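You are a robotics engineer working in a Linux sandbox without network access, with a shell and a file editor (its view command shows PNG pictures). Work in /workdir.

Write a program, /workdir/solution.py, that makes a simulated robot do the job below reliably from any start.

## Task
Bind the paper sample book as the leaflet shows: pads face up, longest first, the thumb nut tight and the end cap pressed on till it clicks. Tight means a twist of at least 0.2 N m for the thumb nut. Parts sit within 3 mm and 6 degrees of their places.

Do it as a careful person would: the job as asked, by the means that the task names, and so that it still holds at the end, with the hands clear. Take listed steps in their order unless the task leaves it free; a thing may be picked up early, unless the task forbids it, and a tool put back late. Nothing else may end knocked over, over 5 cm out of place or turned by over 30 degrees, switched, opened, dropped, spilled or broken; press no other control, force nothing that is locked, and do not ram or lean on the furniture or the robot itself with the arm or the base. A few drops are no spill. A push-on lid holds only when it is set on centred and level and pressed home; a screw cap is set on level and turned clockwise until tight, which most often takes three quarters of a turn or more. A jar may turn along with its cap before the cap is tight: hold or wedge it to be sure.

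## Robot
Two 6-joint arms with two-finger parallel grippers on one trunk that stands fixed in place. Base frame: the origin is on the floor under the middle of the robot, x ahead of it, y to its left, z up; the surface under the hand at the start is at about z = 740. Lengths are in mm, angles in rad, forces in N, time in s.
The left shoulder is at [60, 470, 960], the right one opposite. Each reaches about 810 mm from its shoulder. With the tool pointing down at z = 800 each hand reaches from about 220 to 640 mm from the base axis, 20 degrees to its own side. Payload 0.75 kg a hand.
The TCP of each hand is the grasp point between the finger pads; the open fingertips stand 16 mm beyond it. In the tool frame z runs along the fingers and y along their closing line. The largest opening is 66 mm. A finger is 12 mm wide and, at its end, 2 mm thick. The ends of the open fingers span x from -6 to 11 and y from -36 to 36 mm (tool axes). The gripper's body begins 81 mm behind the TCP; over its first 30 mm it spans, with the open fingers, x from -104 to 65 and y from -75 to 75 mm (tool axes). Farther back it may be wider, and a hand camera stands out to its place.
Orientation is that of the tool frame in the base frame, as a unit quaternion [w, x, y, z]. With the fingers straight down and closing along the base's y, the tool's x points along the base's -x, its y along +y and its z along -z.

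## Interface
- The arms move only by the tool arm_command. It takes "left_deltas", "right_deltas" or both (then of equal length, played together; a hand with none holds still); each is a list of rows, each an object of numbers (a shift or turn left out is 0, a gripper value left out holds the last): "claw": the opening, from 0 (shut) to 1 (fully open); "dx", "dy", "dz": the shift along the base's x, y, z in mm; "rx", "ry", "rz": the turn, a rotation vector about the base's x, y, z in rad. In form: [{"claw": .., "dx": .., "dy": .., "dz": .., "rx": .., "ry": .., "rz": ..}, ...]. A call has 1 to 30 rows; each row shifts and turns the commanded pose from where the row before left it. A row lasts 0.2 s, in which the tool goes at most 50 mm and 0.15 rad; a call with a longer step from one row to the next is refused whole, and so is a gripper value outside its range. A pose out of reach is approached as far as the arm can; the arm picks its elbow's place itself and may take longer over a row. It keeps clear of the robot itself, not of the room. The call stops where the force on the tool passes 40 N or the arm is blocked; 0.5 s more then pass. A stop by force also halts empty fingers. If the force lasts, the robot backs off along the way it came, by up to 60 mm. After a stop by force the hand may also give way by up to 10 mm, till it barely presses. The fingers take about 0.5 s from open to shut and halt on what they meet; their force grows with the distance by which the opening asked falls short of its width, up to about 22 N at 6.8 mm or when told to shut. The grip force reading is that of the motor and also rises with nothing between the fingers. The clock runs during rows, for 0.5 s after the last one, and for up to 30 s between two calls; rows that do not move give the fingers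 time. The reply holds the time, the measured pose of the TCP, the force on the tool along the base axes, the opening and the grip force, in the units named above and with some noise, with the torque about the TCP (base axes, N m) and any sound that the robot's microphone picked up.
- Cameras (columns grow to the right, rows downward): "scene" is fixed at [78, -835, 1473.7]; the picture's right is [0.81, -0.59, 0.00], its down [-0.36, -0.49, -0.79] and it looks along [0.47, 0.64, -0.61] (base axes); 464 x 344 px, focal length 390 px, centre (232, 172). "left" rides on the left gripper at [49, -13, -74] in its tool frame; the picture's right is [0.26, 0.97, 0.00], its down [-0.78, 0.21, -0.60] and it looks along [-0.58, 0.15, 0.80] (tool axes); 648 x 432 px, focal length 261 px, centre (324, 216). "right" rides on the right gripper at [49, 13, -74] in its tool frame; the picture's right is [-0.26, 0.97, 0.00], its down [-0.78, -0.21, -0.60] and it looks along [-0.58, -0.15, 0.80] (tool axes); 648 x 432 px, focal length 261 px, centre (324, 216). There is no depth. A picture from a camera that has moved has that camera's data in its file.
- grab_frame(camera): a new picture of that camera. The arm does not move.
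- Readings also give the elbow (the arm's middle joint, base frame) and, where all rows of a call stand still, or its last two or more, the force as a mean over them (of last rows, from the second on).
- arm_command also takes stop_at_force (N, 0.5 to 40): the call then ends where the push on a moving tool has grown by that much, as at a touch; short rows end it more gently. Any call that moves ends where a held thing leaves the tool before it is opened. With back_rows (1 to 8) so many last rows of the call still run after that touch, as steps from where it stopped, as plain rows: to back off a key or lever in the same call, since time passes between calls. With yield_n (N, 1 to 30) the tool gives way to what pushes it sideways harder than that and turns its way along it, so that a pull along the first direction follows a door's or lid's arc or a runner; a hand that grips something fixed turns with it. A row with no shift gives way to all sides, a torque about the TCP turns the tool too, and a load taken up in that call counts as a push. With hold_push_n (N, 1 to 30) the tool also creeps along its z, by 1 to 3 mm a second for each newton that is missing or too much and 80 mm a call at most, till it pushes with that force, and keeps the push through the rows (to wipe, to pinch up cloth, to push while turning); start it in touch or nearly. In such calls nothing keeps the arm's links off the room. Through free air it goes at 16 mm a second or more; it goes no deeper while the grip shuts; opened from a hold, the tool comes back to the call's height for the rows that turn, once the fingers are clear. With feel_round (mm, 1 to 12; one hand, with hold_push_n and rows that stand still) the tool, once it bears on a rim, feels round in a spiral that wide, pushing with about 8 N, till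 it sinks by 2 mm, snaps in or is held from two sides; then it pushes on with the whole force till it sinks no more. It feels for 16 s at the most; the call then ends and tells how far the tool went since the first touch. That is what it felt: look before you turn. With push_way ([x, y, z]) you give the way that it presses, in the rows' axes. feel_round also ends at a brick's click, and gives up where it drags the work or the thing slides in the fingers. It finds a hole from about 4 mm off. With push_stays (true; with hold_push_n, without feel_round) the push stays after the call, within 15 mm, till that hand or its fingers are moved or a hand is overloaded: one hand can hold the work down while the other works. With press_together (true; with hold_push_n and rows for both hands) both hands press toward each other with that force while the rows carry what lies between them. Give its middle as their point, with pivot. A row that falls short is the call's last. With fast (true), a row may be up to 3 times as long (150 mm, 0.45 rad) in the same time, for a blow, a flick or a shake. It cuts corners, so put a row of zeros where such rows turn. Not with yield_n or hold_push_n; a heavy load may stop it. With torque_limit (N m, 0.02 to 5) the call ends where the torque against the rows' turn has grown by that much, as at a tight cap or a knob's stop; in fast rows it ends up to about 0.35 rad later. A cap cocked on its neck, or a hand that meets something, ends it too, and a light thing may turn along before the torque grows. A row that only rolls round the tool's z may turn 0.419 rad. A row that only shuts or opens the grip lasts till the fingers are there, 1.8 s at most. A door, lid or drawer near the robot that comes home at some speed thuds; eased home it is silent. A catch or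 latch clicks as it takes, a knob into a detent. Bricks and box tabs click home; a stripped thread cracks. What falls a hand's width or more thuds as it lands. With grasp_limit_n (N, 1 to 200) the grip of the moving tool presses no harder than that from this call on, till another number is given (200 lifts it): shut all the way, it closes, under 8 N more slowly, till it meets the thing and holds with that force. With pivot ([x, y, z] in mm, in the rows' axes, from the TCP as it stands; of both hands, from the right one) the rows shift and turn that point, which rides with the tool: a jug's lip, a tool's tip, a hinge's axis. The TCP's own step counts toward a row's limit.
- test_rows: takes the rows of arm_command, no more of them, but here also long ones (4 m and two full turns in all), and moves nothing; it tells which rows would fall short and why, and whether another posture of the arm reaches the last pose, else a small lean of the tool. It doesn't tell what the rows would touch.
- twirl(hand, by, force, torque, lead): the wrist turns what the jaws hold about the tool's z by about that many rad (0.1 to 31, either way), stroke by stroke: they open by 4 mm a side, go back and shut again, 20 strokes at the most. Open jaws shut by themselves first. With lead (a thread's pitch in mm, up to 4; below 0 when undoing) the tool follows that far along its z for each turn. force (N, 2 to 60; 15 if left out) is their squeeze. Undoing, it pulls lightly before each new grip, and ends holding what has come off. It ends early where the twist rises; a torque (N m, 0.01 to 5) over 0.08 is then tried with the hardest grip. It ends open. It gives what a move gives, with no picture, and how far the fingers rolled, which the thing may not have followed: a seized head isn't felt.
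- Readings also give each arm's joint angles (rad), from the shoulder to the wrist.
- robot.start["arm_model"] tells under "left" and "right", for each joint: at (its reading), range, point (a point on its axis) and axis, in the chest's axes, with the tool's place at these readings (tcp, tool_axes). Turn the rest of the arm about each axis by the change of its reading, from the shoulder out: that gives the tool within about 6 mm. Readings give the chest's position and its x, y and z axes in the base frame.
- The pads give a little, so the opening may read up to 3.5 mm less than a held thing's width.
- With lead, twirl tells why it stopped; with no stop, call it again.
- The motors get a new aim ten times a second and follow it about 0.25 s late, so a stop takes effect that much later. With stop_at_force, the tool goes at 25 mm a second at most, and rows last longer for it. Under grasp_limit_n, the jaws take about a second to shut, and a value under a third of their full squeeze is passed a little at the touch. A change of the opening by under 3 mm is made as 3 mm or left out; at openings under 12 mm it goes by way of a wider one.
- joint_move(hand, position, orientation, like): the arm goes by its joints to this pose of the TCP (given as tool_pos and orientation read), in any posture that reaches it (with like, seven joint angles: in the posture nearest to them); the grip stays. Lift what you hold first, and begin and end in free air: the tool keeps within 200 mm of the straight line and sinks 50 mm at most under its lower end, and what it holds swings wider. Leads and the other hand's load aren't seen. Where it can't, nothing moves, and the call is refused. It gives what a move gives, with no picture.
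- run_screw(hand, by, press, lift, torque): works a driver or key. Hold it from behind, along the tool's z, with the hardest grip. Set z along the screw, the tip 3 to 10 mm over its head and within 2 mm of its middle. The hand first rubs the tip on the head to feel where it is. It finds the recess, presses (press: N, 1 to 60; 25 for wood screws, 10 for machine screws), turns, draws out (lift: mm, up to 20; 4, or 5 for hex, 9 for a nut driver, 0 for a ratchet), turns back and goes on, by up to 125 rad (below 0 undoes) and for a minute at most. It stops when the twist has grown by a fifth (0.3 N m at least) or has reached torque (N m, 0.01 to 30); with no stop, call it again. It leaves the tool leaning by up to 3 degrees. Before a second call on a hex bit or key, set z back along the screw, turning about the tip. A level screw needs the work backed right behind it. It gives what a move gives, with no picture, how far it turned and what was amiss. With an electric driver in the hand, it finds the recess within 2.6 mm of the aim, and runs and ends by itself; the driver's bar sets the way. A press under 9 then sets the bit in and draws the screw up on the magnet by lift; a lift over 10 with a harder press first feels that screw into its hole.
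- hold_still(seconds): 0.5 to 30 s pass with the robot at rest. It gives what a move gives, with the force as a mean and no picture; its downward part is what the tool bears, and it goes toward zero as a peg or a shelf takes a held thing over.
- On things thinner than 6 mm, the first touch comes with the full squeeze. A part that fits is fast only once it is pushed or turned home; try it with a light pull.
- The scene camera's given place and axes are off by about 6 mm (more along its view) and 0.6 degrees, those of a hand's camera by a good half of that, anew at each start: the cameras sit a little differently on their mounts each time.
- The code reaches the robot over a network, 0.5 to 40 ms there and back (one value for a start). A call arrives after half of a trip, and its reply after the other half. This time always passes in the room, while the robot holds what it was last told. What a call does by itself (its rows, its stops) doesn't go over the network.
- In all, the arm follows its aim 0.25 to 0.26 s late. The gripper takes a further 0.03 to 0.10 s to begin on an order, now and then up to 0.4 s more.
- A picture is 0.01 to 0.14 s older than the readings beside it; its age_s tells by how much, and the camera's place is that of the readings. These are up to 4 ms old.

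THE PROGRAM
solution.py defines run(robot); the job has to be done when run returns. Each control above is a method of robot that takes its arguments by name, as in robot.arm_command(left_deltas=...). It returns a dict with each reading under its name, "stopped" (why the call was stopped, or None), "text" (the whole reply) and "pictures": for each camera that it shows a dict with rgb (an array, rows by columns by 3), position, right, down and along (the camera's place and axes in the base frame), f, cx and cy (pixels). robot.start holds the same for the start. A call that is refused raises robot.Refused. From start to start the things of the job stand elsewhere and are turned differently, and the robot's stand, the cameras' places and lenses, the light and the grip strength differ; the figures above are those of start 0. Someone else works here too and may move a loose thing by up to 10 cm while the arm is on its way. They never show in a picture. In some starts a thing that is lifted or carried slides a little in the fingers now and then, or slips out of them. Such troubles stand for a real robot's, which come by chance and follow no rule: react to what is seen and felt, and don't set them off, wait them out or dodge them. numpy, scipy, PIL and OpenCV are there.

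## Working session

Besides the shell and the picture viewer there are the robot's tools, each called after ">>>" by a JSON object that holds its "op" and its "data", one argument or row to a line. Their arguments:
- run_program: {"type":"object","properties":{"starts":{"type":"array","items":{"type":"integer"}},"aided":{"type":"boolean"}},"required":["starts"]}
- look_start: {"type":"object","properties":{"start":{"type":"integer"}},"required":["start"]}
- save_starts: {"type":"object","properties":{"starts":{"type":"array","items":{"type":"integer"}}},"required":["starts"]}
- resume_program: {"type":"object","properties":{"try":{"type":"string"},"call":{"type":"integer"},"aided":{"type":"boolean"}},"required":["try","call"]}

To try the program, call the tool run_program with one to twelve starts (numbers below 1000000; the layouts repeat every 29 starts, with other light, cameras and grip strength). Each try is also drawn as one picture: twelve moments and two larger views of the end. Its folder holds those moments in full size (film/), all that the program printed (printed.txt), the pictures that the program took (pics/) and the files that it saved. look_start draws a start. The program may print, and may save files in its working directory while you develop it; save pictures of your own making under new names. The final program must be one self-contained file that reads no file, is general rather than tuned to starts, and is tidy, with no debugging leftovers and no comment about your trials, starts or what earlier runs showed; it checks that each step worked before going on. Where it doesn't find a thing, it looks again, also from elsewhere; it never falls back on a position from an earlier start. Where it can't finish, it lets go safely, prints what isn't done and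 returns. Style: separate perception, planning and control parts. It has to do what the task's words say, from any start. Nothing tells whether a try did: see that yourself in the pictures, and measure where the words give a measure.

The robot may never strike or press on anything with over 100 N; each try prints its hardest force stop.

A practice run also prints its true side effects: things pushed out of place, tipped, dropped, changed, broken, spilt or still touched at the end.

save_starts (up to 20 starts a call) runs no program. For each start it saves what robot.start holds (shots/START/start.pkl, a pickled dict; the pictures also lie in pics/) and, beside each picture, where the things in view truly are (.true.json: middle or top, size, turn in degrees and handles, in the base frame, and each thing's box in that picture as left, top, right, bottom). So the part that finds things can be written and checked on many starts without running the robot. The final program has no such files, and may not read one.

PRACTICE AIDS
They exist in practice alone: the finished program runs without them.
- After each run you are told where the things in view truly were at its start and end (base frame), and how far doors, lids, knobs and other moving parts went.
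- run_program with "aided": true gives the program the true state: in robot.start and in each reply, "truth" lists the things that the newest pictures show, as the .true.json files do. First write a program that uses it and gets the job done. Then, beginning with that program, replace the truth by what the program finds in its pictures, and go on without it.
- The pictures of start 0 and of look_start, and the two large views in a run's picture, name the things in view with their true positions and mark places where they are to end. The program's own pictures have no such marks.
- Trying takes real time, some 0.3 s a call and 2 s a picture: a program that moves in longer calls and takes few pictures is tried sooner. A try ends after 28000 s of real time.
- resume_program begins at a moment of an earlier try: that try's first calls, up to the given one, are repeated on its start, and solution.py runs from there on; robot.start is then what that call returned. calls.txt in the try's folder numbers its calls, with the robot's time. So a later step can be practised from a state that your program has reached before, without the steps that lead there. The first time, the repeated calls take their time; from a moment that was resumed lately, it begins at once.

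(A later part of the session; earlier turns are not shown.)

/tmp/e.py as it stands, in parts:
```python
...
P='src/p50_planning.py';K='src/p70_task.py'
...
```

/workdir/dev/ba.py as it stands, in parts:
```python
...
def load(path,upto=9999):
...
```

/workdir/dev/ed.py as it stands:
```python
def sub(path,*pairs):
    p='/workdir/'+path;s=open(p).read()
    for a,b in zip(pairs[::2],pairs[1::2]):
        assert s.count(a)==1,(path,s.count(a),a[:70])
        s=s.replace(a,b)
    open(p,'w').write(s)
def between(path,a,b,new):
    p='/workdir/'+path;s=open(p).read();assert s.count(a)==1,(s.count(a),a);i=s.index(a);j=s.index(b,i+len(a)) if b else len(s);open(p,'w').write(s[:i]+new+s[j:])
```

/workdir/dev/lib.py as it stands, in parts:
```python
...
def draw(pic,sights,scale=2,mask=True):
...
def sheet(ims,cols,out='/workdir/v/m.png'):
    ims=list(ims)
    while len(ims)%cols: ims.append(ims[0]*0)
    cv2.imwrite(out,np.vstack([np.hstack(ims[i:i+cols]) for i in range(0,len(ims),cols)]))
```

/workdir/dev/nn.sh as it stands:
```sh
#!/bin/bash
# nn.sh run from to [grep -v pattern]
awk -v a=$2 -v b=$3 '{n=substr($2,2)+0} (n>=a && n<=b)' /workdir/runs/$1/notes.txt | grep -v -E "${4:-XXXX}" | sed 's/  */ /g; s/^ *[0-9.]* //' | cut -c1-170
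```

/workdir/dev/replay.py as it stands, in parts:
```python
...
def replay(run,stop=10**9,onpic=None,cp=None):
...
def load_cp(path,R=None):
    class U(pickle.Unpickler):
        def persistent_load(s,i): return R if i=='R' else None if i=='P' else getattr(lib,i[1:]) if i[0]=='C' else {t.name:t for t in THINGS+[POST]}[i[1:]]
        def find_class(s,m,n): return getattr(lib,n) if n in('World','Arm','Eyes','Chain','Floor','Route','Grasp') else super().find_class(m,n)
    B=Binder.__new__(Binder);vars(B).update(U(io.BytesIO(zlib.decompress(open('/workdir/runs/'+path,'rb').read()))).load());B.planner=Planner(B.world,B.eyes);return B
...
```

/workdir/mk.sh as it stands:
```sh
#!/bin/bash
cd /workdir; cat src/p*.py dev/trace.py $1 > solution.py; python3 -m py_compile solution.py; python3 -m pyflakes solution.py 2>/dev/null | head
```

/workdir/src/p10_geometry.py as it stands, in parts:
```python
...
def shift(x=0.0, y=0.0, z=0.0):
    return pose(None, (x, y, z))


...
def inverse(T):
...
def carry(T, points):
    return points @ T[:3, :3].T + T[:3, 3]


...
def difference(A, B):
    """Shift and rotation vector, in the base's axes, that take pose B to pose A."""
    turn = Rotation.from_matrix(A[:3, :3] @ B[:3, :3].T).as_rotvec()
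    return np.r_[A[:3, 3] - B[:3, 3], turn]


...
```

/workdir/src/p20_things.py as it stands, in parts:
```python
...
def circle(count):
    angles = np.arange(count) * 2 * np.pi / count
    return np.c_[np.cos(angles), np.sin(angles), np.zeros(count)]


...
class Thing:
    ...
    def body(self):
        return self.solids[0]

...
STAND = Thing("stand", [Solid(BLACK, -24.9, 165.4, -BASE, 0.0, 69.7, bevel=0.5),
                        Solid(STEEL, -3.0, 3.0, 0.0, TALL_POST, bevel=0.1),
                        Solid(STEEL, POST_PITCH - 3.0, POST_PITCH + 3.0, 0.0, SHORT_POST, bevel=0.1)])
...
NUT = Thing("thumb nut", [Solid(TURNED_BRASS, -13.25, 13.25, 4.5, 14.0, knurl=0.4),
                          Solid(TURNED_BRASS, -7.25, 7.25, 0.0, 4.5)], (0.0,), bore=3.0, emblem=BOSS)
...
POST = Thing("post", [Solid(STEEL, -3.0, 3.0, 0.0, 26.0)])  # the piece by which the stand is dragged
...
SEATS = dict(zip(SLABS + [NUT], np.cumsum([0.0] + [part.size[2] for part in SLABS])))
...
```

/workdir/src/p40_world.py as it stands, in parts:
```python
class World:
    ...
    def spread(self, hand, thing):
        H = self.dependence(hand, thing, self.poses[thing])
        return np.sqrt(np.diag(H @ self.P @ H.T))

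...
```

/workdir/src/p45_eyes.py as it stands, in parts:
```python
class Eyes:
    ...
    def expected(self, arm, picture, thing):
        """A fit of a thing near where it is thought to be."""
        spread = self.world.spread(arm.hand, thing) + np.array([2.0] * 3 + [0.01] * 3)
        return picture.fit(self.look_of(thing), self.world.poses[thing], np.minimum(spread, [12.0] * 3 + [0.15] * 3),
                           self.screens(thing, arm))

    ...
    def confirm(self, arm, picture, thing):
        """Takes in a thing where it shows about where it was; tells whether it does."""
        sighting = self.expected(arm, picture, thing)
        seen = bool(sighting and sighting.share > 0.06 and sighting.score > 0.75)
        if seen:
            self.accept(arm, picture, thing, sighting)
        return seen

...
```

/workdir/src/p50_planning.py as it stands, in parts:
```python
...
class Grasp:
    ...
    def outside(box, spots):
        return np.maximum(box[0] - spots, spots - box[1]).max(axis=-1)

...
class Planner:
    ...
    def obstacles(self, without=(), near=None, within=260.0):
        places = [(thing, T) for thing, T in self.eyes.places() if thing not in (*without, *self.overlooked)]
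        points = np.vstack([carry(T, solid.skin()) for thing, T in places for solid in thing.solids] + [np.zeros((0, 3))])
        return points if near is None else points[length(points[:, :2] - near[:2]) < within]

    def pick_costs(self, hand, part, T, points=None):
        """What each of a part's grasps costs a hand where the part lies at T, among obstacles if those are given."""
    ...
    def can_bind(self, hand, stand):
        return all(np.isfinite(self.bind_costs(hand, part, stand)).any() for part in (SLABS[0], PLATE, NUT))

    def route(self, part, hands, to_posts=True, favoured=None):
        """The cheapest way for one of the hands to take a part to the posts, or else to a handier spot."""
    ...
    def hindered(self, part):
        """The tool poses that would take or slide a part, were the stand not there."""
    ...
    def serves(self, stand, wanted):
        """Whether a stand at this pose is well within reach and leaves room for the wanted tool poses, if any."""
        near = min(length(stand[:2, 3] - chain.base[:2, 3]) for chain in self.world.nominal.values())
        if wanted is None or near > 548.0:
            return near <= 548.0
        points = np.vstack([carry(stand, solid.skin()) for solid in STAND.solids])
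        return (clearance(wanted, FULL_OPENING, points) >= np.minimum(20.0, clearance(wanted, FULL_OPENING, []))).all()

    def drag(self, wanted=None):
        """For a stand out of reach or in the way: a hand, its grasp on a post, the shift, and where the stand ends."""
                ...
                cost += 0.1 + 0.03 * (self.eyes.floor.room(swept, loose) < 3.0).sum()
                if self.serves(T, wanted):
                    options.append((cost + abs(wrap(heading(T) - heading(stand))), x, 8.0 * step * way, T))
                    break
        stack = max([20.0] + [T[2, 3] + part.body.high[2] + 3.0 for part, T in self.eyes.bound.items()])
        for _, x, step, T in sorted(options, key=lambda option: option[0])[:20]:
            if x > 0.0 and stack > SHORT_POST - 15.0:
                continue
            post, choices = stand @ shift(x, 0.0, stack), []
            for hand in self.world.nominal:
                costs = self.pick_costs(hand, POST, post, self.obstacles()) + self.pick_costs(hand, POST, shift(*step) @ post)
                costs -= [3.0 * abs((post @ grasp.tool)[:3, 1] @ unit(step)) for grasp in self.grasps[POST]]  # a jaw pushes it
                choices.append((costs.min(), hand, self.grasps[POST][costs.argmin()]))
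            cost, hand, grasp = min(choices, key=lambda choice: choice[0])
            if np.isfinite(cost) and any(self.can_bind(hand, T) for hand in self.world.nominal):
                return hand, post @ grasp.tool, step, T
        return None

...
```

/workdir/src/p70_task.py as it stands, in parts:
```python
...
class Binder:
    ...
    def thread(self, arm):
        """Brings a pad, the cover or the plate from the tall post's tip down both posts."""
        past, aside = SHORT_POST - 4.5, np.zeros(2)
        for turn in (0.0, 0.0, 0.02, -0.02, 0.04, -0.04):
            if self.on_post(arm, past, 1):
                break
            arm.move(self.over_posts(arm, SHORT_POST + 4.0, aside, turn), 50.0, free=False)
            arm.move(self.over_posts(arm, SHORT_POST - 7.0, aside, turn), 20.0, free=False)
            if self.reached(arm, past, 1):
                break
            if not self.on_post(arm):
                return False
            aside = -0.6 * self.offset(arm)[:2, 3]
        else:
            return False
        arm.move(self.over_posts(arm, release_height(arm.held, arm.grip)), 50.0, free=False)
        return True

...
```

```bash
cd /workdir/dev; cat > t0.py <<'E'
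from replay import *
B=load_cp('029_start28/cp_thumb.pkl');P=B.planner
B.world.poses[NUT][:2,3]=584,-120
stand=B.world.poses[STAND]
for z in (20,50,70,77):
  post=stand@shift(0,0,z)
  print(z,[(P.pick_costs(h,POST,post,P.obstacles()).min(),P.pick_costs(h,POST,post).min()) for h in ('left','right')])
w=P.hindered(NUT)
for k,way in enumerate(circle(24)):
  print(k,[int(P.serves(shift(*way*d)@stand,w)) for d in range(8,160,8)],[int(P.can_bind('right',shift(*way*d)@stand)) for d in range(8,160,16)])
E
python3 t0.py
```

```text
20 [(np.float64(inf), np.float64(inf)), (np.float64(inf), np.float64(0.16532902621978685))]
50 [(np.float64(inf), np.float64(inf)), (np.float64(inf), np.float64(0.14985782942752357))]
70 [(np.float64(inf), np.float64(inf)), (np.float64(inf), np.float64(0.14466572459476182))]
77 [(np.float64(inf), np.float64(inf)), (np.float64(inf), np.float64(0.14370563003830855))]
0 [0, 0, 0, 0, 0, 0, 0, 0, 0, 0, 0, 0, 0, 0, 0, 0, 0, 0, 0] [1, 1, 1, 0, 0, 0, 0, 0, 0, 0]
1 [0, 0, 0, 0, 0, 0, 0, 0, 0, 0, 0, 0, 0, 0, 0, 0, 0, 0, 0] [1, 1, 1, 0, 0, 0, 0, 0, 0, 0]
2 [0, 0, 0, 0, 0, 0, 0, 0, 0, 0, 0, 0, 0, 0, 0, 0, 0, 0, 0] [1, 1, 1, 0, 0, 0, 0, 0, 0, 0]
3 [0, 0, 0, 0, 0, 0, 0, 0, 0, 0, 0, 0, 0, 0, 0, 0, 0, 0, 0] [1, 1, 1, 0, 0, 0, 0, 0, 0, 0]
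4 [0, 0, 0, 0, 0, 0, 0, 0, 0, 0, 0, 0, 0, 0, 0, 0, 0, 0, 0] [1, 1, 1, 0, 0, 0, 0, 0, 0, 0]
5 [0, 0, 0, 0, 0, 0, 0, 0, 0, 0, 0, 0, 0, 0, 0, 0, 0, 0, 0] [1, 1, 1, 1, 0, 0, 0, 0, 0, 0]
6 [0, 0, 0, 0, 0, 0, 0, 0, 0, 0, 0, 0, 0, 0, 0, 0, 0, 0, 0] [1, 1, 1, 1, 1, 0, 0, 0, 0, 0]
7 [0, 0, 0, 0, 0, 0, 0, 0, 0, 0, 0, 0, 0, 0, 0, 0, 0, 0, 0] [1, 1, 1, 1, 1, 1, 1, 0, 0, 0]
8 [0, 0, 0, 0, 0, 0, 0, 0, 0, 0, 0, 0, 0, 0, 0, 0, 0, 0, 0] [1, 1, 1, 1, 1, 1, 1, 1, 1, 1]
9 [0, 0, 0, 0, 0, 0, 0, 0, 0, 0, 0, 0, 0, 1, 1, 1, 1, 1, 1] [1, 1, 1, 1, 1, 1, 1, 1, 1, 1]
10 [0, 0, 0, 0, 0, 0, 0, 0, 0, 0, 0, 1, 1, 1, 1, 1, 1, 1, 1] [1, 1, 1, 1, 1, 1, 1, 1, 1, 1]
11 [0, 0, 0, 0, 0, 0, 0, 0, 0, 0, 1, 1, 1, 1, 1, 1, 1, 1, 1] [1, 1, 1, 1, 1, 1, 1, 1, 1, 1]
12 [0, 0, 0, 0, 0, 0, 0, 0, 0, 1, 1, 1, 1, 1, 1, 1, 1, 1, 1] [1, 1, 1, 1, 1, 1, 1, 1, 1, 1]
13 [0, 0, 0, 0, 0, 0, 0, 1, 1, 1, 1, 1, 1, 1, 1, 1, 1, 1, 1] [1, 1, 1, 1, 1, 1, 1, 1, 1, 1]
14 [0, 0, 0, 0, 0, 0, 0, 1, 1, 1, 1, 1, 1, 1, 1, 1, 1, 1, 1] [1, 1, 1, 1, 1, 1, 1, 1, 1, 1]
15 [0, 0, 0, 0, 0, 0, 1, 1, 1, 1, 1, 1, 1, 1, 1, 1, 1, 1, 1] [1, 1, 1, 1, 1, 1, 1, 1, 1, 1]
16 [0, 0, 0, 0, 0, 0, 0, 1, 1, 1, 1, 1, 1, 1, 1, 1, 1, 1, 1] [1, 1, 1, 1, 1, 1, 1, 1, 1, 1]
17 [0, 0, 0, 0, 0, 0, 0, 0, 1, 1, 1, 1, 1, 1, 1, 1, 1, 1, 1] [1, 1, 1, 1, 1, 1, 1, 1, 1, 1]
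18 [0, 0, 0, 0, 0, 0, 0, 0, 0, 0, 1, 1, 1, 1, 1, 1, 1, 1, 1] [1, 1, 1, 1, 1, 1, 1, 1, 1, 1]
19 [0, 0, 0, 0, 0, 0, 0, 0, 0, 0, 0, 0, 0, 1, 1, 1, 1, 1, 1] [1, 1, 1, 1, 1, 1, 1, 1, 1, 1]
20 [0, 0, 0, 0, 0, 0, 0, 0, 0, 0, 0, 0, 0, 1, 1, 1, 1, 0, 0] [1, 1, 1, 1, 1, 1, 1, 1, 1, 1]
21 [0, 0, 0, 0, 0, 0, 0, 0, 0, 0, 0, 0, 0, 0, 0, 0, 0, 0, 0] [1, 1, 1, 1, 1, 1, 1, 1, 1, 0]
22 [0, 0, 0, 0, 0, 0, 0, 0, 0, 0, 0, 0, 0, 0, 0, 0, 0, 0, 0] [1, 1, 1, 1, 1, 0, 0, 0, 0, 0]
23 [0, 0, 0, 0, 0, 0, 0, 0, 0, 0, 0, 0, 0, 0, 0, 0, 0, 0, 0] [1, 1, 1, 1, 0, 0, 0, 0, 0, 0]
```

```bash
cd /workdir/dev; cat > t0e.py <<'E'
from ed import *
P='src/p50_planning.py'
sub(P,'''            post, choices = stand @ shift(x, 0.0, stack), []
''','''            post, points, choices = stand @ shift(x, 0.0, stack), self.obstacles(), []
            points = points[POST.body.outside(carry(inverse(post), points)) > 1.0]
''','''self.pick_costs(hand, POST, post, self.obstacles()) +''','''self.pick_costs(hand, POST, post, points) +''')
E
python3 t0e.py; cat > t0.py <<'E'
from replay import *
for cp,part in(('thumb',NUT),):
  B=load_cp(f'029_start28/cp_{cp}.pkl');P=B.planner
  B.world.poses[NUT][:2,3]=584,-120
  t=time.time();w=P.hindered(NUT);print(P.serves(B.world.poses[STAND],w));d=P.drag(w);print(d,time.time()-t)
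  B.eyes.bound[NUT]=shift(z=SEATS[NUT]);print(P.drag(w))
  del B.eyes.bound[NUT]
  B.world.poses[STAND]=d[-1];r=P.route(NUT,['left','right']);print(r.cost,r.hand,r.spot)
E
python3 t0.py;python3 r5.py 3 6 7 9 11 18 21 24 26 | cut -c1-60
```

```text
False
('right', array([[  -0.35,    0.94,   -0.  ,  510.8 ],
       [   0.94,    0.35,    0.  , -176.3 ],
       [   0.  ,   -0.  ,   -1.  ,  848.61],
       [   0.  ,    0.  ,    0.  ,    1.  ]]), array([-61.82, -16.56,   0.  ]), array([[  -0.89,   -0.45,    0.  ,  448.94],
       [   0.45,   -0.89,    0.  , -192.86],
       [   0.  ,    0.  ,    1.  ,  753.81],
       [   0.  ,    0.  ,    0.  ,    1.  ]])) 1.2783033847808838
('right', array([[  -0.35,    0.94,   -0.  ,  510.8 ],
       [   0.94,    0.35,    0.  , -176.3 ],
       [   0.  ,   -0.  ,   -1.  ,  862.61],
       [   0.  ,    0.  ,    0.  ,    1.  ]]), array([-61.82, -16.56,   0.  ]), array([[  -0.89,   -0.45,    0.  ,  448.94],
       [   0.45,   -0.89,    0.  , -192.86],
       [   0.  ,    0.  ,    1.  ,  753.81],
       [   0.  ,    0.  ,    0.  ,    1.  ]]))
9.954115308358295 right [[ -0.5   -0.87   0.   356.  ]
 [  0.87  -0.5    0.   -24.  ]
 [  0.     0.     1.   740.  ]
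 [  0.     0.     0.     1.  ]]
3 drag left [-145.  -84.] whi:ls13 pin:rs12 yel:rs11 blu:ls1
6 drag left [-40.  40.] pin:PULL16(l0.4 sp63 0s) pin:rs14 ye
7 drag right [-28. -28.] whi:ls11 blu:ls13 gre:ls10 pur:ls10
9 drag left [-42. -24.] whi:ls14 blu:PULL88(l0.7 sp50 0s) bl
11 drag left [-48. -28.] pin:rs12 blu:PULL64(l0.5 sp57 0s) b
18 drag left [-28.  48.] [pin< ora:rs12 ] pin:PULL72(l0.5 sp
21 drag right [-48.  83.] pin:rs11 yel:rs11 blu:PULL88(l0.6 
24 drag right [-74. -74.] whi:ls12 pin:rs12 yel:rs10 blu:PUL
26 drag right [-32.  55.] [pin< ora:rs11 ] pin:PULL56(l0.4 s
```

```bash
cd /workdir/dev; ./nn.sh 029_start35 380 420 'turn \[' | grep -v -E ' T (white|pink|yellow|blue|green)' | head -90
```

```text
#380 < observe l orange sh1.00 sc0.91 sp0.00 mk1.00 (310.4,-34.8,741.3 y-59.9 s1.6)
#380 < inspect pic
#380 < observe l end sh1.00 sc1.00 sp0.03 mk0.92 (393.3,7.8,740.0 y12.6 s0.0)
#380 < approach route[left c-0.1 x3 lean-11 turn-0 w48 ]
#380 > pick L orange x3 lean-11 turn-0 w48
#381 < move L (310.5,-35.9,772.5 y119.9 s10.1) [-1.52 1.34 -1.66 0.38 0.2 -0.08] [-8.60 20.80 2.70]
#382 < move L (311.2,-36.9,765.6 y119.9 s10.1) [-0.39 1.22 -1.7 0.53 0.27 0.05] [-9.70 18.50 5.10]
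#383 < move L (311.9,-37.9,758.7 y119.9 s10.1) [-0.11 0.33 -0.04 0.02 0.06 0.12] [-8.40 17.60 4.30]
#384 < set_opening L 0.00 47.50
#385 T orange [335. -73. 744. -60. 0.] -> [335. -72. 777. -60. 0.]
#385 < move L (312.4,-38.2,793.6 y120.0 s10.2) [-0.17 0.11 -1.71 0.01 -0.01 0.04] [-1.80 3.90 -8.70]
#386 grip True [ 0.79 -0.12 0.63 -0.07 -0.27 0.11] tip [3.13 0.12 0.83]
#386 < pick True
#386 > aim L
#387 T orange [335. -72. 777. -60. 0.] -> [336. -73. 874. -60. 0.]
#388 T orange [336. -73. 874. -60. 0.] -> [518. 102. 878. -7. 2.]
#390 grip True [ 1.01 0.07 -1.03 -0.56 -1.16 -0.11] tip [2.16 0.03 1.81]
#390 < observe l stand sh0.43 sc1.00 sp0.07 mk0.88 (437.3,80.6,753.8 y-7.0 s0.0)
#390 < aim True
#391 T orange [519. 102. 879. -7. 2.] -> [483. 73. 864. -7. 1.]
#391 < move L (440.0,79.4,879.4 y173.2 s10.8) [ 0.83 -0.58 -1.02 -0.2 -0.23 0.13] [4.10 -4.90 5.60]
#392 < line_up [ 1.18 -0.58 106.94 -0.44 -0.66 0.15]
#393 T orange [483. 74. 864. -7. 1.] -> [481. 76. 851. -7. 0.]
#394 grip True [-0.01 -0.02 -0.02 -0.06 -0.02 0. ] tip [2.17 0.04 1.82]
#394 < observe l stand sh0.30 sc1.00 sp0.04 mk0.88 (437.6,80.8,753.8 y-6.8 s0.0)
#394 < reached 95.50 True [-1.01 0.45 94.51 0.18 0.37 0.09]
#395 T orange [481. 76. 851. -7. 0.] -> [482. 75. 842. -7. 0.]
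#395 < move L (439.5,80.4,857.4 y173.2 s10.2) [ 0.25 -0.53 -0.51 0.08 0.08 0.13] [0.30 -0.40 5.10]
#395 > thread L
#396 T orange [482. 75. 842. -7. 0.] -> [482. 74. 834. -7. 0.]
#396 < move L (439.5,80.4,848.4 y173.2 s10.2) [ 0.48 -1.11 -0.05 -0.05 0.03 -0.03] [3.20 -4.70 5.60]
#397 T orange [482. 74. 834. -7. 0.] -> [482. 74. 829. -7. 0.]
#397 < move L (439.5,80.4,837.4 y173.2 s10.2) [ 0.44 -1.12 5.65 -0.15 -0.06 0.16] [1.80 -5.40 14.30]
#398 grip True [-0.65 -0.09 0.7 0.15 0.82 0.14] tip [2.8 0.13 1.17]
#398 < observe l stand sh0.23 sc0.98 sp0.01 mk0.91 (437.5,80.6,753.8 y-6.9 s0.0)
#398 < reached 68.50 False [ 0.03 -1.01 72.47 -0.01 0.76 0.43]
#399 T orange [482. 74. 829. -7. 0.] -> [482. 75. 833. -8. 1.]
#399 < move L (439.9,81.0,847.7 y173.0 s11.0) [ 0.01 -0.53 -0.01 -0.04 0.14 -0.23] [15.10 -16.90 -2.70]
#400 T orange [482. 75. 833. -8. 1.] -> [482. 74. 830. -7. 1.]
#400 < move L (439.9,81.0,836.7 y173.0 s11.0) [ 0.21 -1.45 6.35 -0.38 -0.25 -0.08] [-0.10 -2.10 14.90]
#401 grip True [ 0.01 0. -0.01 0.02 0.19 0.03] tip [2.79 0.13 1.19]
#401 < observe l stand sh0.23 sc0.98 sp0.01 mk0.85 (437.7,80.6,753.8 y-6.9 s0.0)
#401 < reached 68.50 False [ 0.25 -0.92 72.4 -0.31 -0.09 -0.12]
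#402 T orange [482. 74. 830. -7. 1.] -> [482. 75. 834. -7. 1.]
#402 < move L (439.8,81.0,847.7 y174.1 s11.2) [-0.16 -1.08 0.25 0.07 0.17 -0.42] [-2.20 2.80 -8.60]
#403 T orange [482. 75. 834. -7. 1.] -> [482. 75. 830. -6. 1.]
#403 < move L (439.9,81.0,836.7 y174.1 s11.2) [-0.36 -1.29 6.4 -0.15 -0.15 0.09] [-9.10 9.30 10.10]
#404 grip True [-0.02 -0.02 0.03 0.02 0.05 0.01] tip [2.81 0.14 1.17]
#404 < observe l stand sh0.31 sc0.99 sp0.01 mk0.89 (437.3,80.6,753.8 y-7.0 s0.0)
#404 < reached 68.50 False [ 0.09 -0.81 72.49 -0.11 -0.12 1.42]
#405 T orange [482. 75. 830. -6. 1.] -> [482. 74. 834. -9. 1.]
#405 < move L (439.5,80.9,847.7 y171.7 s11.2) [ 0.06 -0.59 0.44 -0.1 -0.1 0.07] [12.80 -14.80 -4.60]
#406 T orange [482. 74. 834. -9. 1.] -> [482. 74. 830. -8. 2.]
#406 < move L (439.5,80.9,836.7 y171.7 s11.2) [ 0.2 -1.04 6.38 -0.45 -0.35 0.21] [-13.50 13.20 8.70]
#407 grip True [-0. -0.02 0.03 0.06 -0.05 0.1 ] tip [2.81 0.15 1.14]
#407 < observe l stand sh0.26 sc0.98 sp0.02 mk0.85 (437.5,80.5,753.8 y-6.7 s0.0)
#407 < reached 68.50 False [ 0.19 -0.59 72.38 -0.38 -0.44 -1.14]
#408 T orange [482. 74. 830. -8. 2.] -> [483. 77. 833. -5. 1.]
#408 < move L (439.7,80.8,847.7 y175.3 s11.2) [-0. -0.34 -1.44 -0.13 -0.15 0.02] [-12.60 16.30 0.10]
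#409 T orange [483. 77. 833. -5. 1.] -> [483. 76. 830. -5. 2.]
#409 < move L (439.7,80.8,836.7 y175.3 s11.2) [-0.11 -0.51 6.52 -0.4 -0.38 0.06] [-5.40 5.40 10.00]
#410 grip True [-0.02 -0.07 0.05 0.08 0.03 0.03] tip [2.84 0.22 1.09]
#410 < observe l stand sh0.31 sc0.99 sp0.01 mk0.95 (437.5,80.7,753.8 y-6.9 s0.0)
#410 < reached 68.50 False [-0.08 -0.51 72.56 -0.27 -0.42 2.55]
#411 T orange [483. 76. 830. -5. 2.] -> [482. 73. 835. -9. 1.]
#411 < move L (439.9,80.8,847.6 y170.6 s11.2) [-0.88 -0.87 0.8 -0.02 -0.05 0.17] [7.90 -9.60 -6.50]
#412 T orange [482. 73. 835. -9. 1.] -> [482. 74. 823. -10. 1.]
#412 < move L (439.9,80.8,836.6 y170.6 s11.2) [-0.39 0.14 0.54 -0.01 0.05 -0.01] [3.00 -6.70 4.20]
#413 grip True [-0.02 0.05 -0.04 0.01 0.06 -0. ] tip [2.86 0.17 1.14]
#413 < observe l stand sh0.24 sc0.93 sp0.02 mk0.81 (437.5,80.8,753.8 y-6.9 s0.0)
#413 < reached 68.50 True [-0.37 0.33 66.51 -0.03 0.11 -2.31]
#414 T orange [482. 74. 823. -10. 1.] -> [482. 75. 793. -8. 1.]
#414 < move L (439.8,80.6,807.3 y172.9 s11.3) [-0.79 0.38 -0.23 0.2 0.19 -0.13] [-5.10 4.80 6.10]
#414 < thread True
#416 < move L (440.1,80.2,890.0 y172.8 s11.5) [-0.14 -0.97 0.58 -0.12 0.02 0.01] [-1.50 2.00 -8.10]
#416 > check_seat L orange
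#418 < move L (463.8,100.5,867.7 y-120.0 s17.2) [ 0.56 -0.21 2.07 -0.19 -0.15 -0.07] [1.00 -0.90 4.00]
#419 < observe l stand sh0.79 sc0.91 sp0.03 mk0.86 (437.7,81.0,753.8 y-6.9 s0.0)
#419 < on_stand orange [ 0.72 0.4 36.06 0.22 0.15 -0.31]
#419 < check_seat True
#419 checkpoint purple
#419 > bind purple
#419 > approach L purple route[left c1.6 x3 lean-11 turn-0 w48 ] True
#419 > inspect L purple (486.2,433.6,769.4 y78.1 s11.5)
```

```bash
cd /workdir/dev; sed -i 's/for turn in (0.0, 0.0, 0.02, -0.02, 0.04, -0.04):/for turn in (0.0, 0.0, 0.02, -0.02, 0.04, -0.04, 0.065, -0.065):/' ../src/p70_task.py; ./nn.sh 029_start24 84 135 'turn \[' | head -50;  ./nn.sh 029_start25 405 436 'turn \[' | head -50
```

```text
#84 T white [586. 174. 822. -80. 1.] -> [333. 125. 827. 91. 1.]
#85 T white [333. 125. 827. 91. 1.] -> [337. 119. 794. 91. 2.]
#86 T white [337. 119. 794. 91. 2.] -> [334. 125. 777. 91. 0.]
#86 < move L (331.9,112.9,789.1 y90.1 s22.9) [ 1.91 -1.01 -1.45 -0.09 -0.17 0.13] [-1.50 3.20 3.60]
#87 grip True [-0.04 0.06 -0.06 0.03 0.11 0.05] tip [71.24 0.02 1.01]
#88 T white [334. 125. 777. 91. 0.] -> [333. 126. 751. 91. 1.]
#88 < move L (332.0,112.9,764.3 y90.1 s23.0) [ 0.88 0. -2.17 0.25 0.03 0.2 ] [-2.90 5.20 5.10]
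#89 T white [333. 126. 751. 91. 1.] -> [333. 124. 746. 91. 0.]
#89 < move L (332.0,112.9,754.6 y90.1 s23.0) [ 1.2 -1.94 2.12 -0.38 -0.27 0.19] [2.50 -1.80 6.50]
#90 T white [333. 124. 746. 91. 0.] -> [333. 124. 743. 91. 0.]
#91 < move L (336.6,93.8,799.0 y90.6 s22.3) [-0.59 -1.01 -3.29 0.05 0.32 0.14] [-0.60 1.90 -7.10]
#92 > approach R white route[right c2.6 x3 lean-11 turn-0 w48 ] True
#92 > inspect R white (333.4,50.8,760.1 y-89.8 s11.1)
#94 < move R (333.3,68.7,812.5 y-90.0 s17.2) [ 1.05 1.06 3.5 0.42 -0.54 0.09] [-3.00 -3.30 5.00]
#95 < observe r white sh1.00 sc0.85 sp0.10 mk1.00 (333.5,50.2,740.0 y90.3 s0.0)
#95 < inspect pic
#98 < observe r white sh1.00 sc0.91 sp0.09 mk1.00 (333.6,50.3,740.0 y90.3 s0.0)
#98 < approach route[right c0.7 x3 lean-11 turn-0 w48 ]
#98 > pick R white x3 lean-11 turn-0 w48
#99 < move R (333.6,50.3,771.1 y-89.7 s11.4) [ 0.03 -1.12 0.9 -0.08 -0.31 0.04] [-8.00 -16.10 5.20]
#100 < move R (333.6,51.7,764.2 y-89.7 s11.4) [-0.13 -0.67 -0.29 -0.09 0.03 -0.03] [-8.10 -15.10 5.30]
#101 < move R (333.6,53.1,757.4 y-89.7 s11.4) [ 0.5 -1.02 0.68 -0.11 -0.01 0.06] [-10.50 -20.50 7.30]
#102 T white [333. 124. 743. 91. 0.] -> [335. 125. 744. 91. 0.]
#102 < set_opening R 0.00 47.20
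#103 T white [335. 125. 744. 91. 0.] -> [335. 123. 769. 91. 1.]
#103 < move R (334.8,53.8,792.9 y-89.6 s11.5) [ 1.04 -1.7 -8.19 -1.16 0.15 -0.04] [8.70 14.90 -7.10]
#104 grip True [ 0.27 0.01 0.33 0.08 -0.38 -0.03] tip [ 3.84 -0. 1.85]
#104 < pick True
#104 > aim R
#105 T white [335. 123. 769. 91. 1.] -> [546. -88. 872. 67. 1.]
#106 < move R (516.3,-158.4,893.5 y-113.6 s11.2) [-0.05 -0.65 -5.17 -0.75 0.33 -0.1 ] [3.10 3.90 -6.50]
#107 grip True [-0.14 -0.08 0.13 -0.01 -0.04 0.01] tip [3.98 0.08 1.72]
#108 T white [545. -89. 872. 67. 1.] -> [ 549. -102. 882. 67. 1.]
#109 < move R (521.4,-171.3,907.4 y-113.7 s11.1) [ 0.08 -1.73 -7.67 -0.71 0.67 -0.14] [9.00 5.40 -6.20]
#110 grip True [-0.12 0. 0.1 -0.02 0.01 0.01] tip [4.1 0.07 1.62]
#111 T white [ 550. -102. 883. 67. 1.] -> [ 364. -491. 975. 1. 10.]
#111 > inspect L stand
#111 > sweep [stand] 0.00
#114 < observe l blue sh1.00 sc0.74 sp0.03 mk1.00 (669.4,226.9,752.0 y-85.5 s0.0)
#114 < observe l green sh0.76 sc1.00 sp0.01 mk1.00 (496.1,202.6,752.0 y-80.4 s0.0)
#114 < observe l purple sh0.78 sc0.93 sp0.01 mk1.00 (442.7,392.9,752.0 y-63.6 s0.0)
#114 < observe l red sh1.00 sc0.99 sp0.01 mk1.00 (602.6,452.7,752.0 y-62.6 s0.0)
#114 < observe l cover sh1.00 sc1.00 sp0.16 mk1.00 (527.2,413.0,752.0 y-62.8 s0.0)
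#114 < observe l end sh1.00 sc1.00 sp0.01 mk0.96 (380.2,-56.0,740.0 y11.9 s0.0)
#117 < observe l blue sh1.00 sc0.82 sp0.02 mk1.00 (669.4,226.9,752.0 y-85.5 s0.0)
#117 < observe l green sh0.84 sc0.84 sp0.01 mk1.00 (496.2,202.5,752.0 y-80.4 s0.0)
#117 < observe l purple sh1.00 sc1.00 sp0.01 mk1.00 (442.8,393.0,752.0 y-63.6 s0.0)
#117 < observe l cover sh0.63 sc1.00 sp0.22 mk1.00 (527.3,413.0,752.0 y-62.8 s0.0)
#117 < observe l thumb sh1.00 sc0.95 sp0.06 mk1.00 (504.4,-93.9,740.0 y24.6 s0.0)
#117 < observe l end sh0.65 sc1.00 sp0.02 mk0.96 (380.3,-56.0,740.0 y12.5 s0.0)
#405 < move L (283.4,-73.8,798.4 y-89.9 s23.4) [-0.41 0.28 -4.57 0.09 0.07 0.15] [8.20 -19.00 -7.20]
#406 > approach R red route[right c1.3 x8 lean11 turn-0 w48 ] True
#406 > inspect R red (284.1,-80.1,758.2 y90.2 s10.9)
#408 < move R (284.2,-113.8,810.3 y90.0 s17.2) [ 0.72 1.34 2.05 0.49 -0.17 0.05] [-3.80 -4.90 5.30]
#409 < observe r red sh1.00 sc1.00 sp0.01 mk1.00 (284.0,-72.3,740.0 y-89.7 s0.0)
#409 < inspect pic
#411 < move R (284.1,-89.2,799.6 y90.3 s11.5) [ 0.24 -0.1 1.31 0.18 -0.18 0.25] [-5.40 -10.20 3.50]
#412 < observe r red sh1.00 sc1.00 sp0.01 mk1.00 (284.0,-72.2,740.0 y-89.7 s0.0)
#412 < approach route[right c-0.7 x8 lean11 turn-0 w48 ]
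#412 > pick R red x8 lean11 turn-0 w48
#413 < move R (284.0,-82.9,769.2 y90.3 s11.5) [-0.64 -0.24 -0.04 0.05 -0.08 0.06] [-5.80 -8.50 5.20]
#414 < move R (284.0,-81.5,762.4 y90.3 s11.5) [ 0.27 0.14 0.24 0.18 -0.11 0.18] [-5.10 -8.10 5.50]
#415 < move R (284.0,-80.1,755.5 y90.3 s11.5) [ 0.38 -0.85 0.71 0.2 -0.07 0.09] [-6.00 -10.10 7.90]
#416 < set_opening R 0.00 47.00
#417 T red [ 279. -102. 744. -91. 0.] -> [ 279. -103. 781. -90. 0.]
#417 < move R (285.2,-79.3,791.2 y90.3 s11.6) [-0.39 -0.24 2.7 0.19 -0.05 0.27] [0.50 1.80 -9.40]
#418 grip True [-0.68 -0.11 0.02 0.05 -0.06 -0.46] tip [2.25 0.12 1.47]
#418 < pick True
#418 > aim R
#419 T red [ 279. -103. 781. -90. 0.] -> [ 279. -102. 829. -90. 0.]
#420 T red [ 279. -102. 829. -90. 0.] -> [ 419. -204. 883. 115. 0.]
#422 grip True [-0.09 0.07 0.12 -0.07 -0.09 -0.14] tip [2.34 0.06 1.34]
#423 T red [ 419. -205. 883. 115. 0.] -> [ 424. -220. 879. 115. 0.]
#425 grip True [-0.05 0.03 0.02 -0.02 0.02 -0.04] tip [2.39 0.03 1.32]
#426 T red [ 424. -220. 879. 115. 0.] -> [ 303. -503. 996. -1. 13.]
#426 > inspect L stand
#426 > sweep [stand] 0.00
#429 < observe l cover sh1.00 sc1.00 sp0.07 mk0.50 (539.9,275.2,752.0 y-88.6 s0.0)
#435 < observe l thumb sh1.00 sc1.00 sp0.14 mk1.00 (654.3,-201.2,740.0 y70.3 s0.0)
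#435 < observe l end sh1.00 sc1.00 sp0.01 mk0.97 (618.2,-140.0,739.9 y37.4 s0.0)
```

```bash
cd /workdir/dev; cat > t0.py <<'E'
import os;os.environ['SRC']='/workdir/old/src_028'
from replay import *
ims=[]
def go(run,cp,ids):
    def on(i,B,arm,p):
        if i in ids:
            s=B.eyes.expected(arm,p,STAND);print(i,s and (s.share,s.score,s.spill,s.marks,difference(s.pose,B.world.poses[STAND])),B.world.spread(arm.hand,STAND));ims.append(draw(p,[s],1))
    replay(run,max(ids)+1,on,cp)
go('029_start24','white',(107,110));go('029_start25','red',(422,425))
sheet(ims,2)
E
python3 t0.py
```

```text
diverged at 54 arm_command joint_move
422 (np.float64(0.2785714285714286), np.float64(0.7352564102564103), np.float32(0.010419875), np.float64(0.7540983606557377), array([-0.27,  0.54, -1.35, -0.  ,  0.  , -0.  ])) [0.79 0.79 0.63 0.   0.   0.  ]
425 (np.float64(0.30357142857142855), np.float64(0.6848153214774282), np.float32(0.029593222), np.float64(0.7586206896551724), array([ 0.05,  0.77, -0.44,  0.  , -0.  ,  0.  ])) [0.77 0.78 0.61 0.   0.   0.  ]
```

View /workdir/v/m.png

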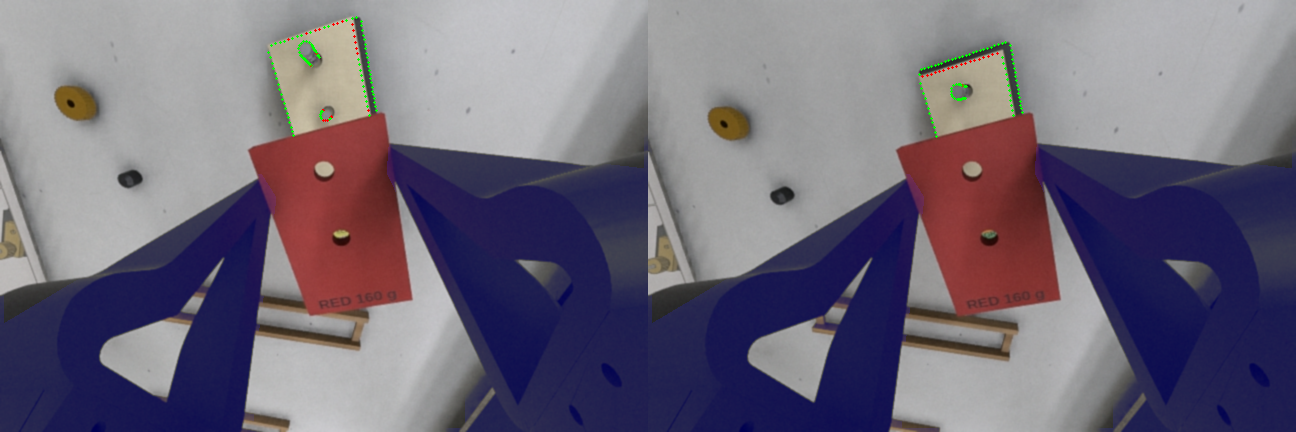

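```bash
cd /workdir/dev; cat > t0e.py <<'E'
from ed import *
sub('src/p45_eyes.py','sighting.score > 0.75)','sighting.score > 0.75 - 0.15 * sighting.marks)')
E
python3 t0e.py; cat > t0.py <<'E'
from replay import *
ims=[]
L=pickle.load(open('/workdir/runs/029_start24/log.pkl','rb'))
B=load_cp('029_start24/cp_pink.pkl')
for i in (107,110): ims.append(L[i][2]['pictures']['right']['rgb'][:,:,::-1])
sheet(ims,2)
E
python3 t0.py; ./nn.sh 029_start24 60 75 'turn \[';./nn.sh 029_start24 118 146 'turn \[' | grep -E 'stand|aim'
```

```text
#60 < set_opening R 0.00 5.80
#60 > haul R (533.6,-162.4,789.0 y162.1 s45.9)
#61 T stand [622. -47. 797. 73. 0.] -> [ 559. -110. 797. 67. 0.]
#61 < move R (533.6,-162.4,789.0 y162.1 s45.9) [-0.75 7.77 0.94 0.06 -0.43 1.57] [16.20 18.40 -9.30]
#62 T stand [ 559. -110. 797. 67. 0.] -> [ 556. -113. 797. 66. 0.]
#62 < move R (534.4,-170.1,789.0 y162.1 s45.9) [-3.96 11.42 0.66 0.12 -0.17 1.98] [12.50 20.30 -9.40]
#64 < move R (499.9,-151.8,820.8 y163.4 s45.9) [-1.21 -1.48 -5.02 -0.14 0.34 -0.06] [11.00 12.40 -10.60]
#64 > inspect R stand
#72 < observe r stand sh0.94 sc0.96 sp0.07 mk0.96 (526.3,-187.2,754.0 y66.1 s0.0)
#72 < inspect pic
#73 > approach L white route[left c12.1 x62 lean23 turn180 w48 (332.0,50.0,740.0 y90.0 s0.0)] True
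#73 > inspect L white (588.8,172.0,767.2 y-80.6 s22.9)
#75 < move L (585.9,189.3,808.7 y-80.6 s22.9) [-0.34 1.17 -4.09 0.36 0.12 0.23] [-17.10 6.90 2.40]
#133 < observe r stand sh1.00 sc0.89 sp0.03 mk0.81 (526.4,-188.9,754.0 y66.1 s0.0)
#139 < observe r stand sh0.39 sc1.00 sp0.06 mk0.94 (525.6,-188.9,754.0 y66.1 s0.0)
#139 < aim True
#146 < observe r stand sh0.39 sc0.85 sp0.05 mk0.72 (525.8,-188.7,754.0 y66.1 s0.0)
```

View /workdir/v/m.png

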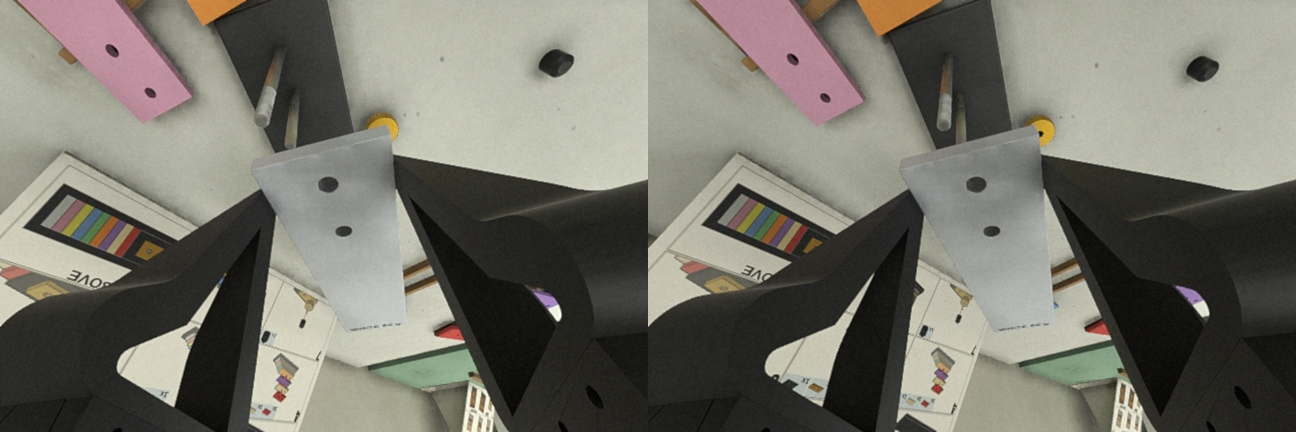

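```bash
cd /workdir; ./mk.sh; cp -r src old/src_030; for d in runs/00* runs/01*; do rm -rf $d/pics $d/film; done; du -sh runs
```

```text
9.4G	runs
```

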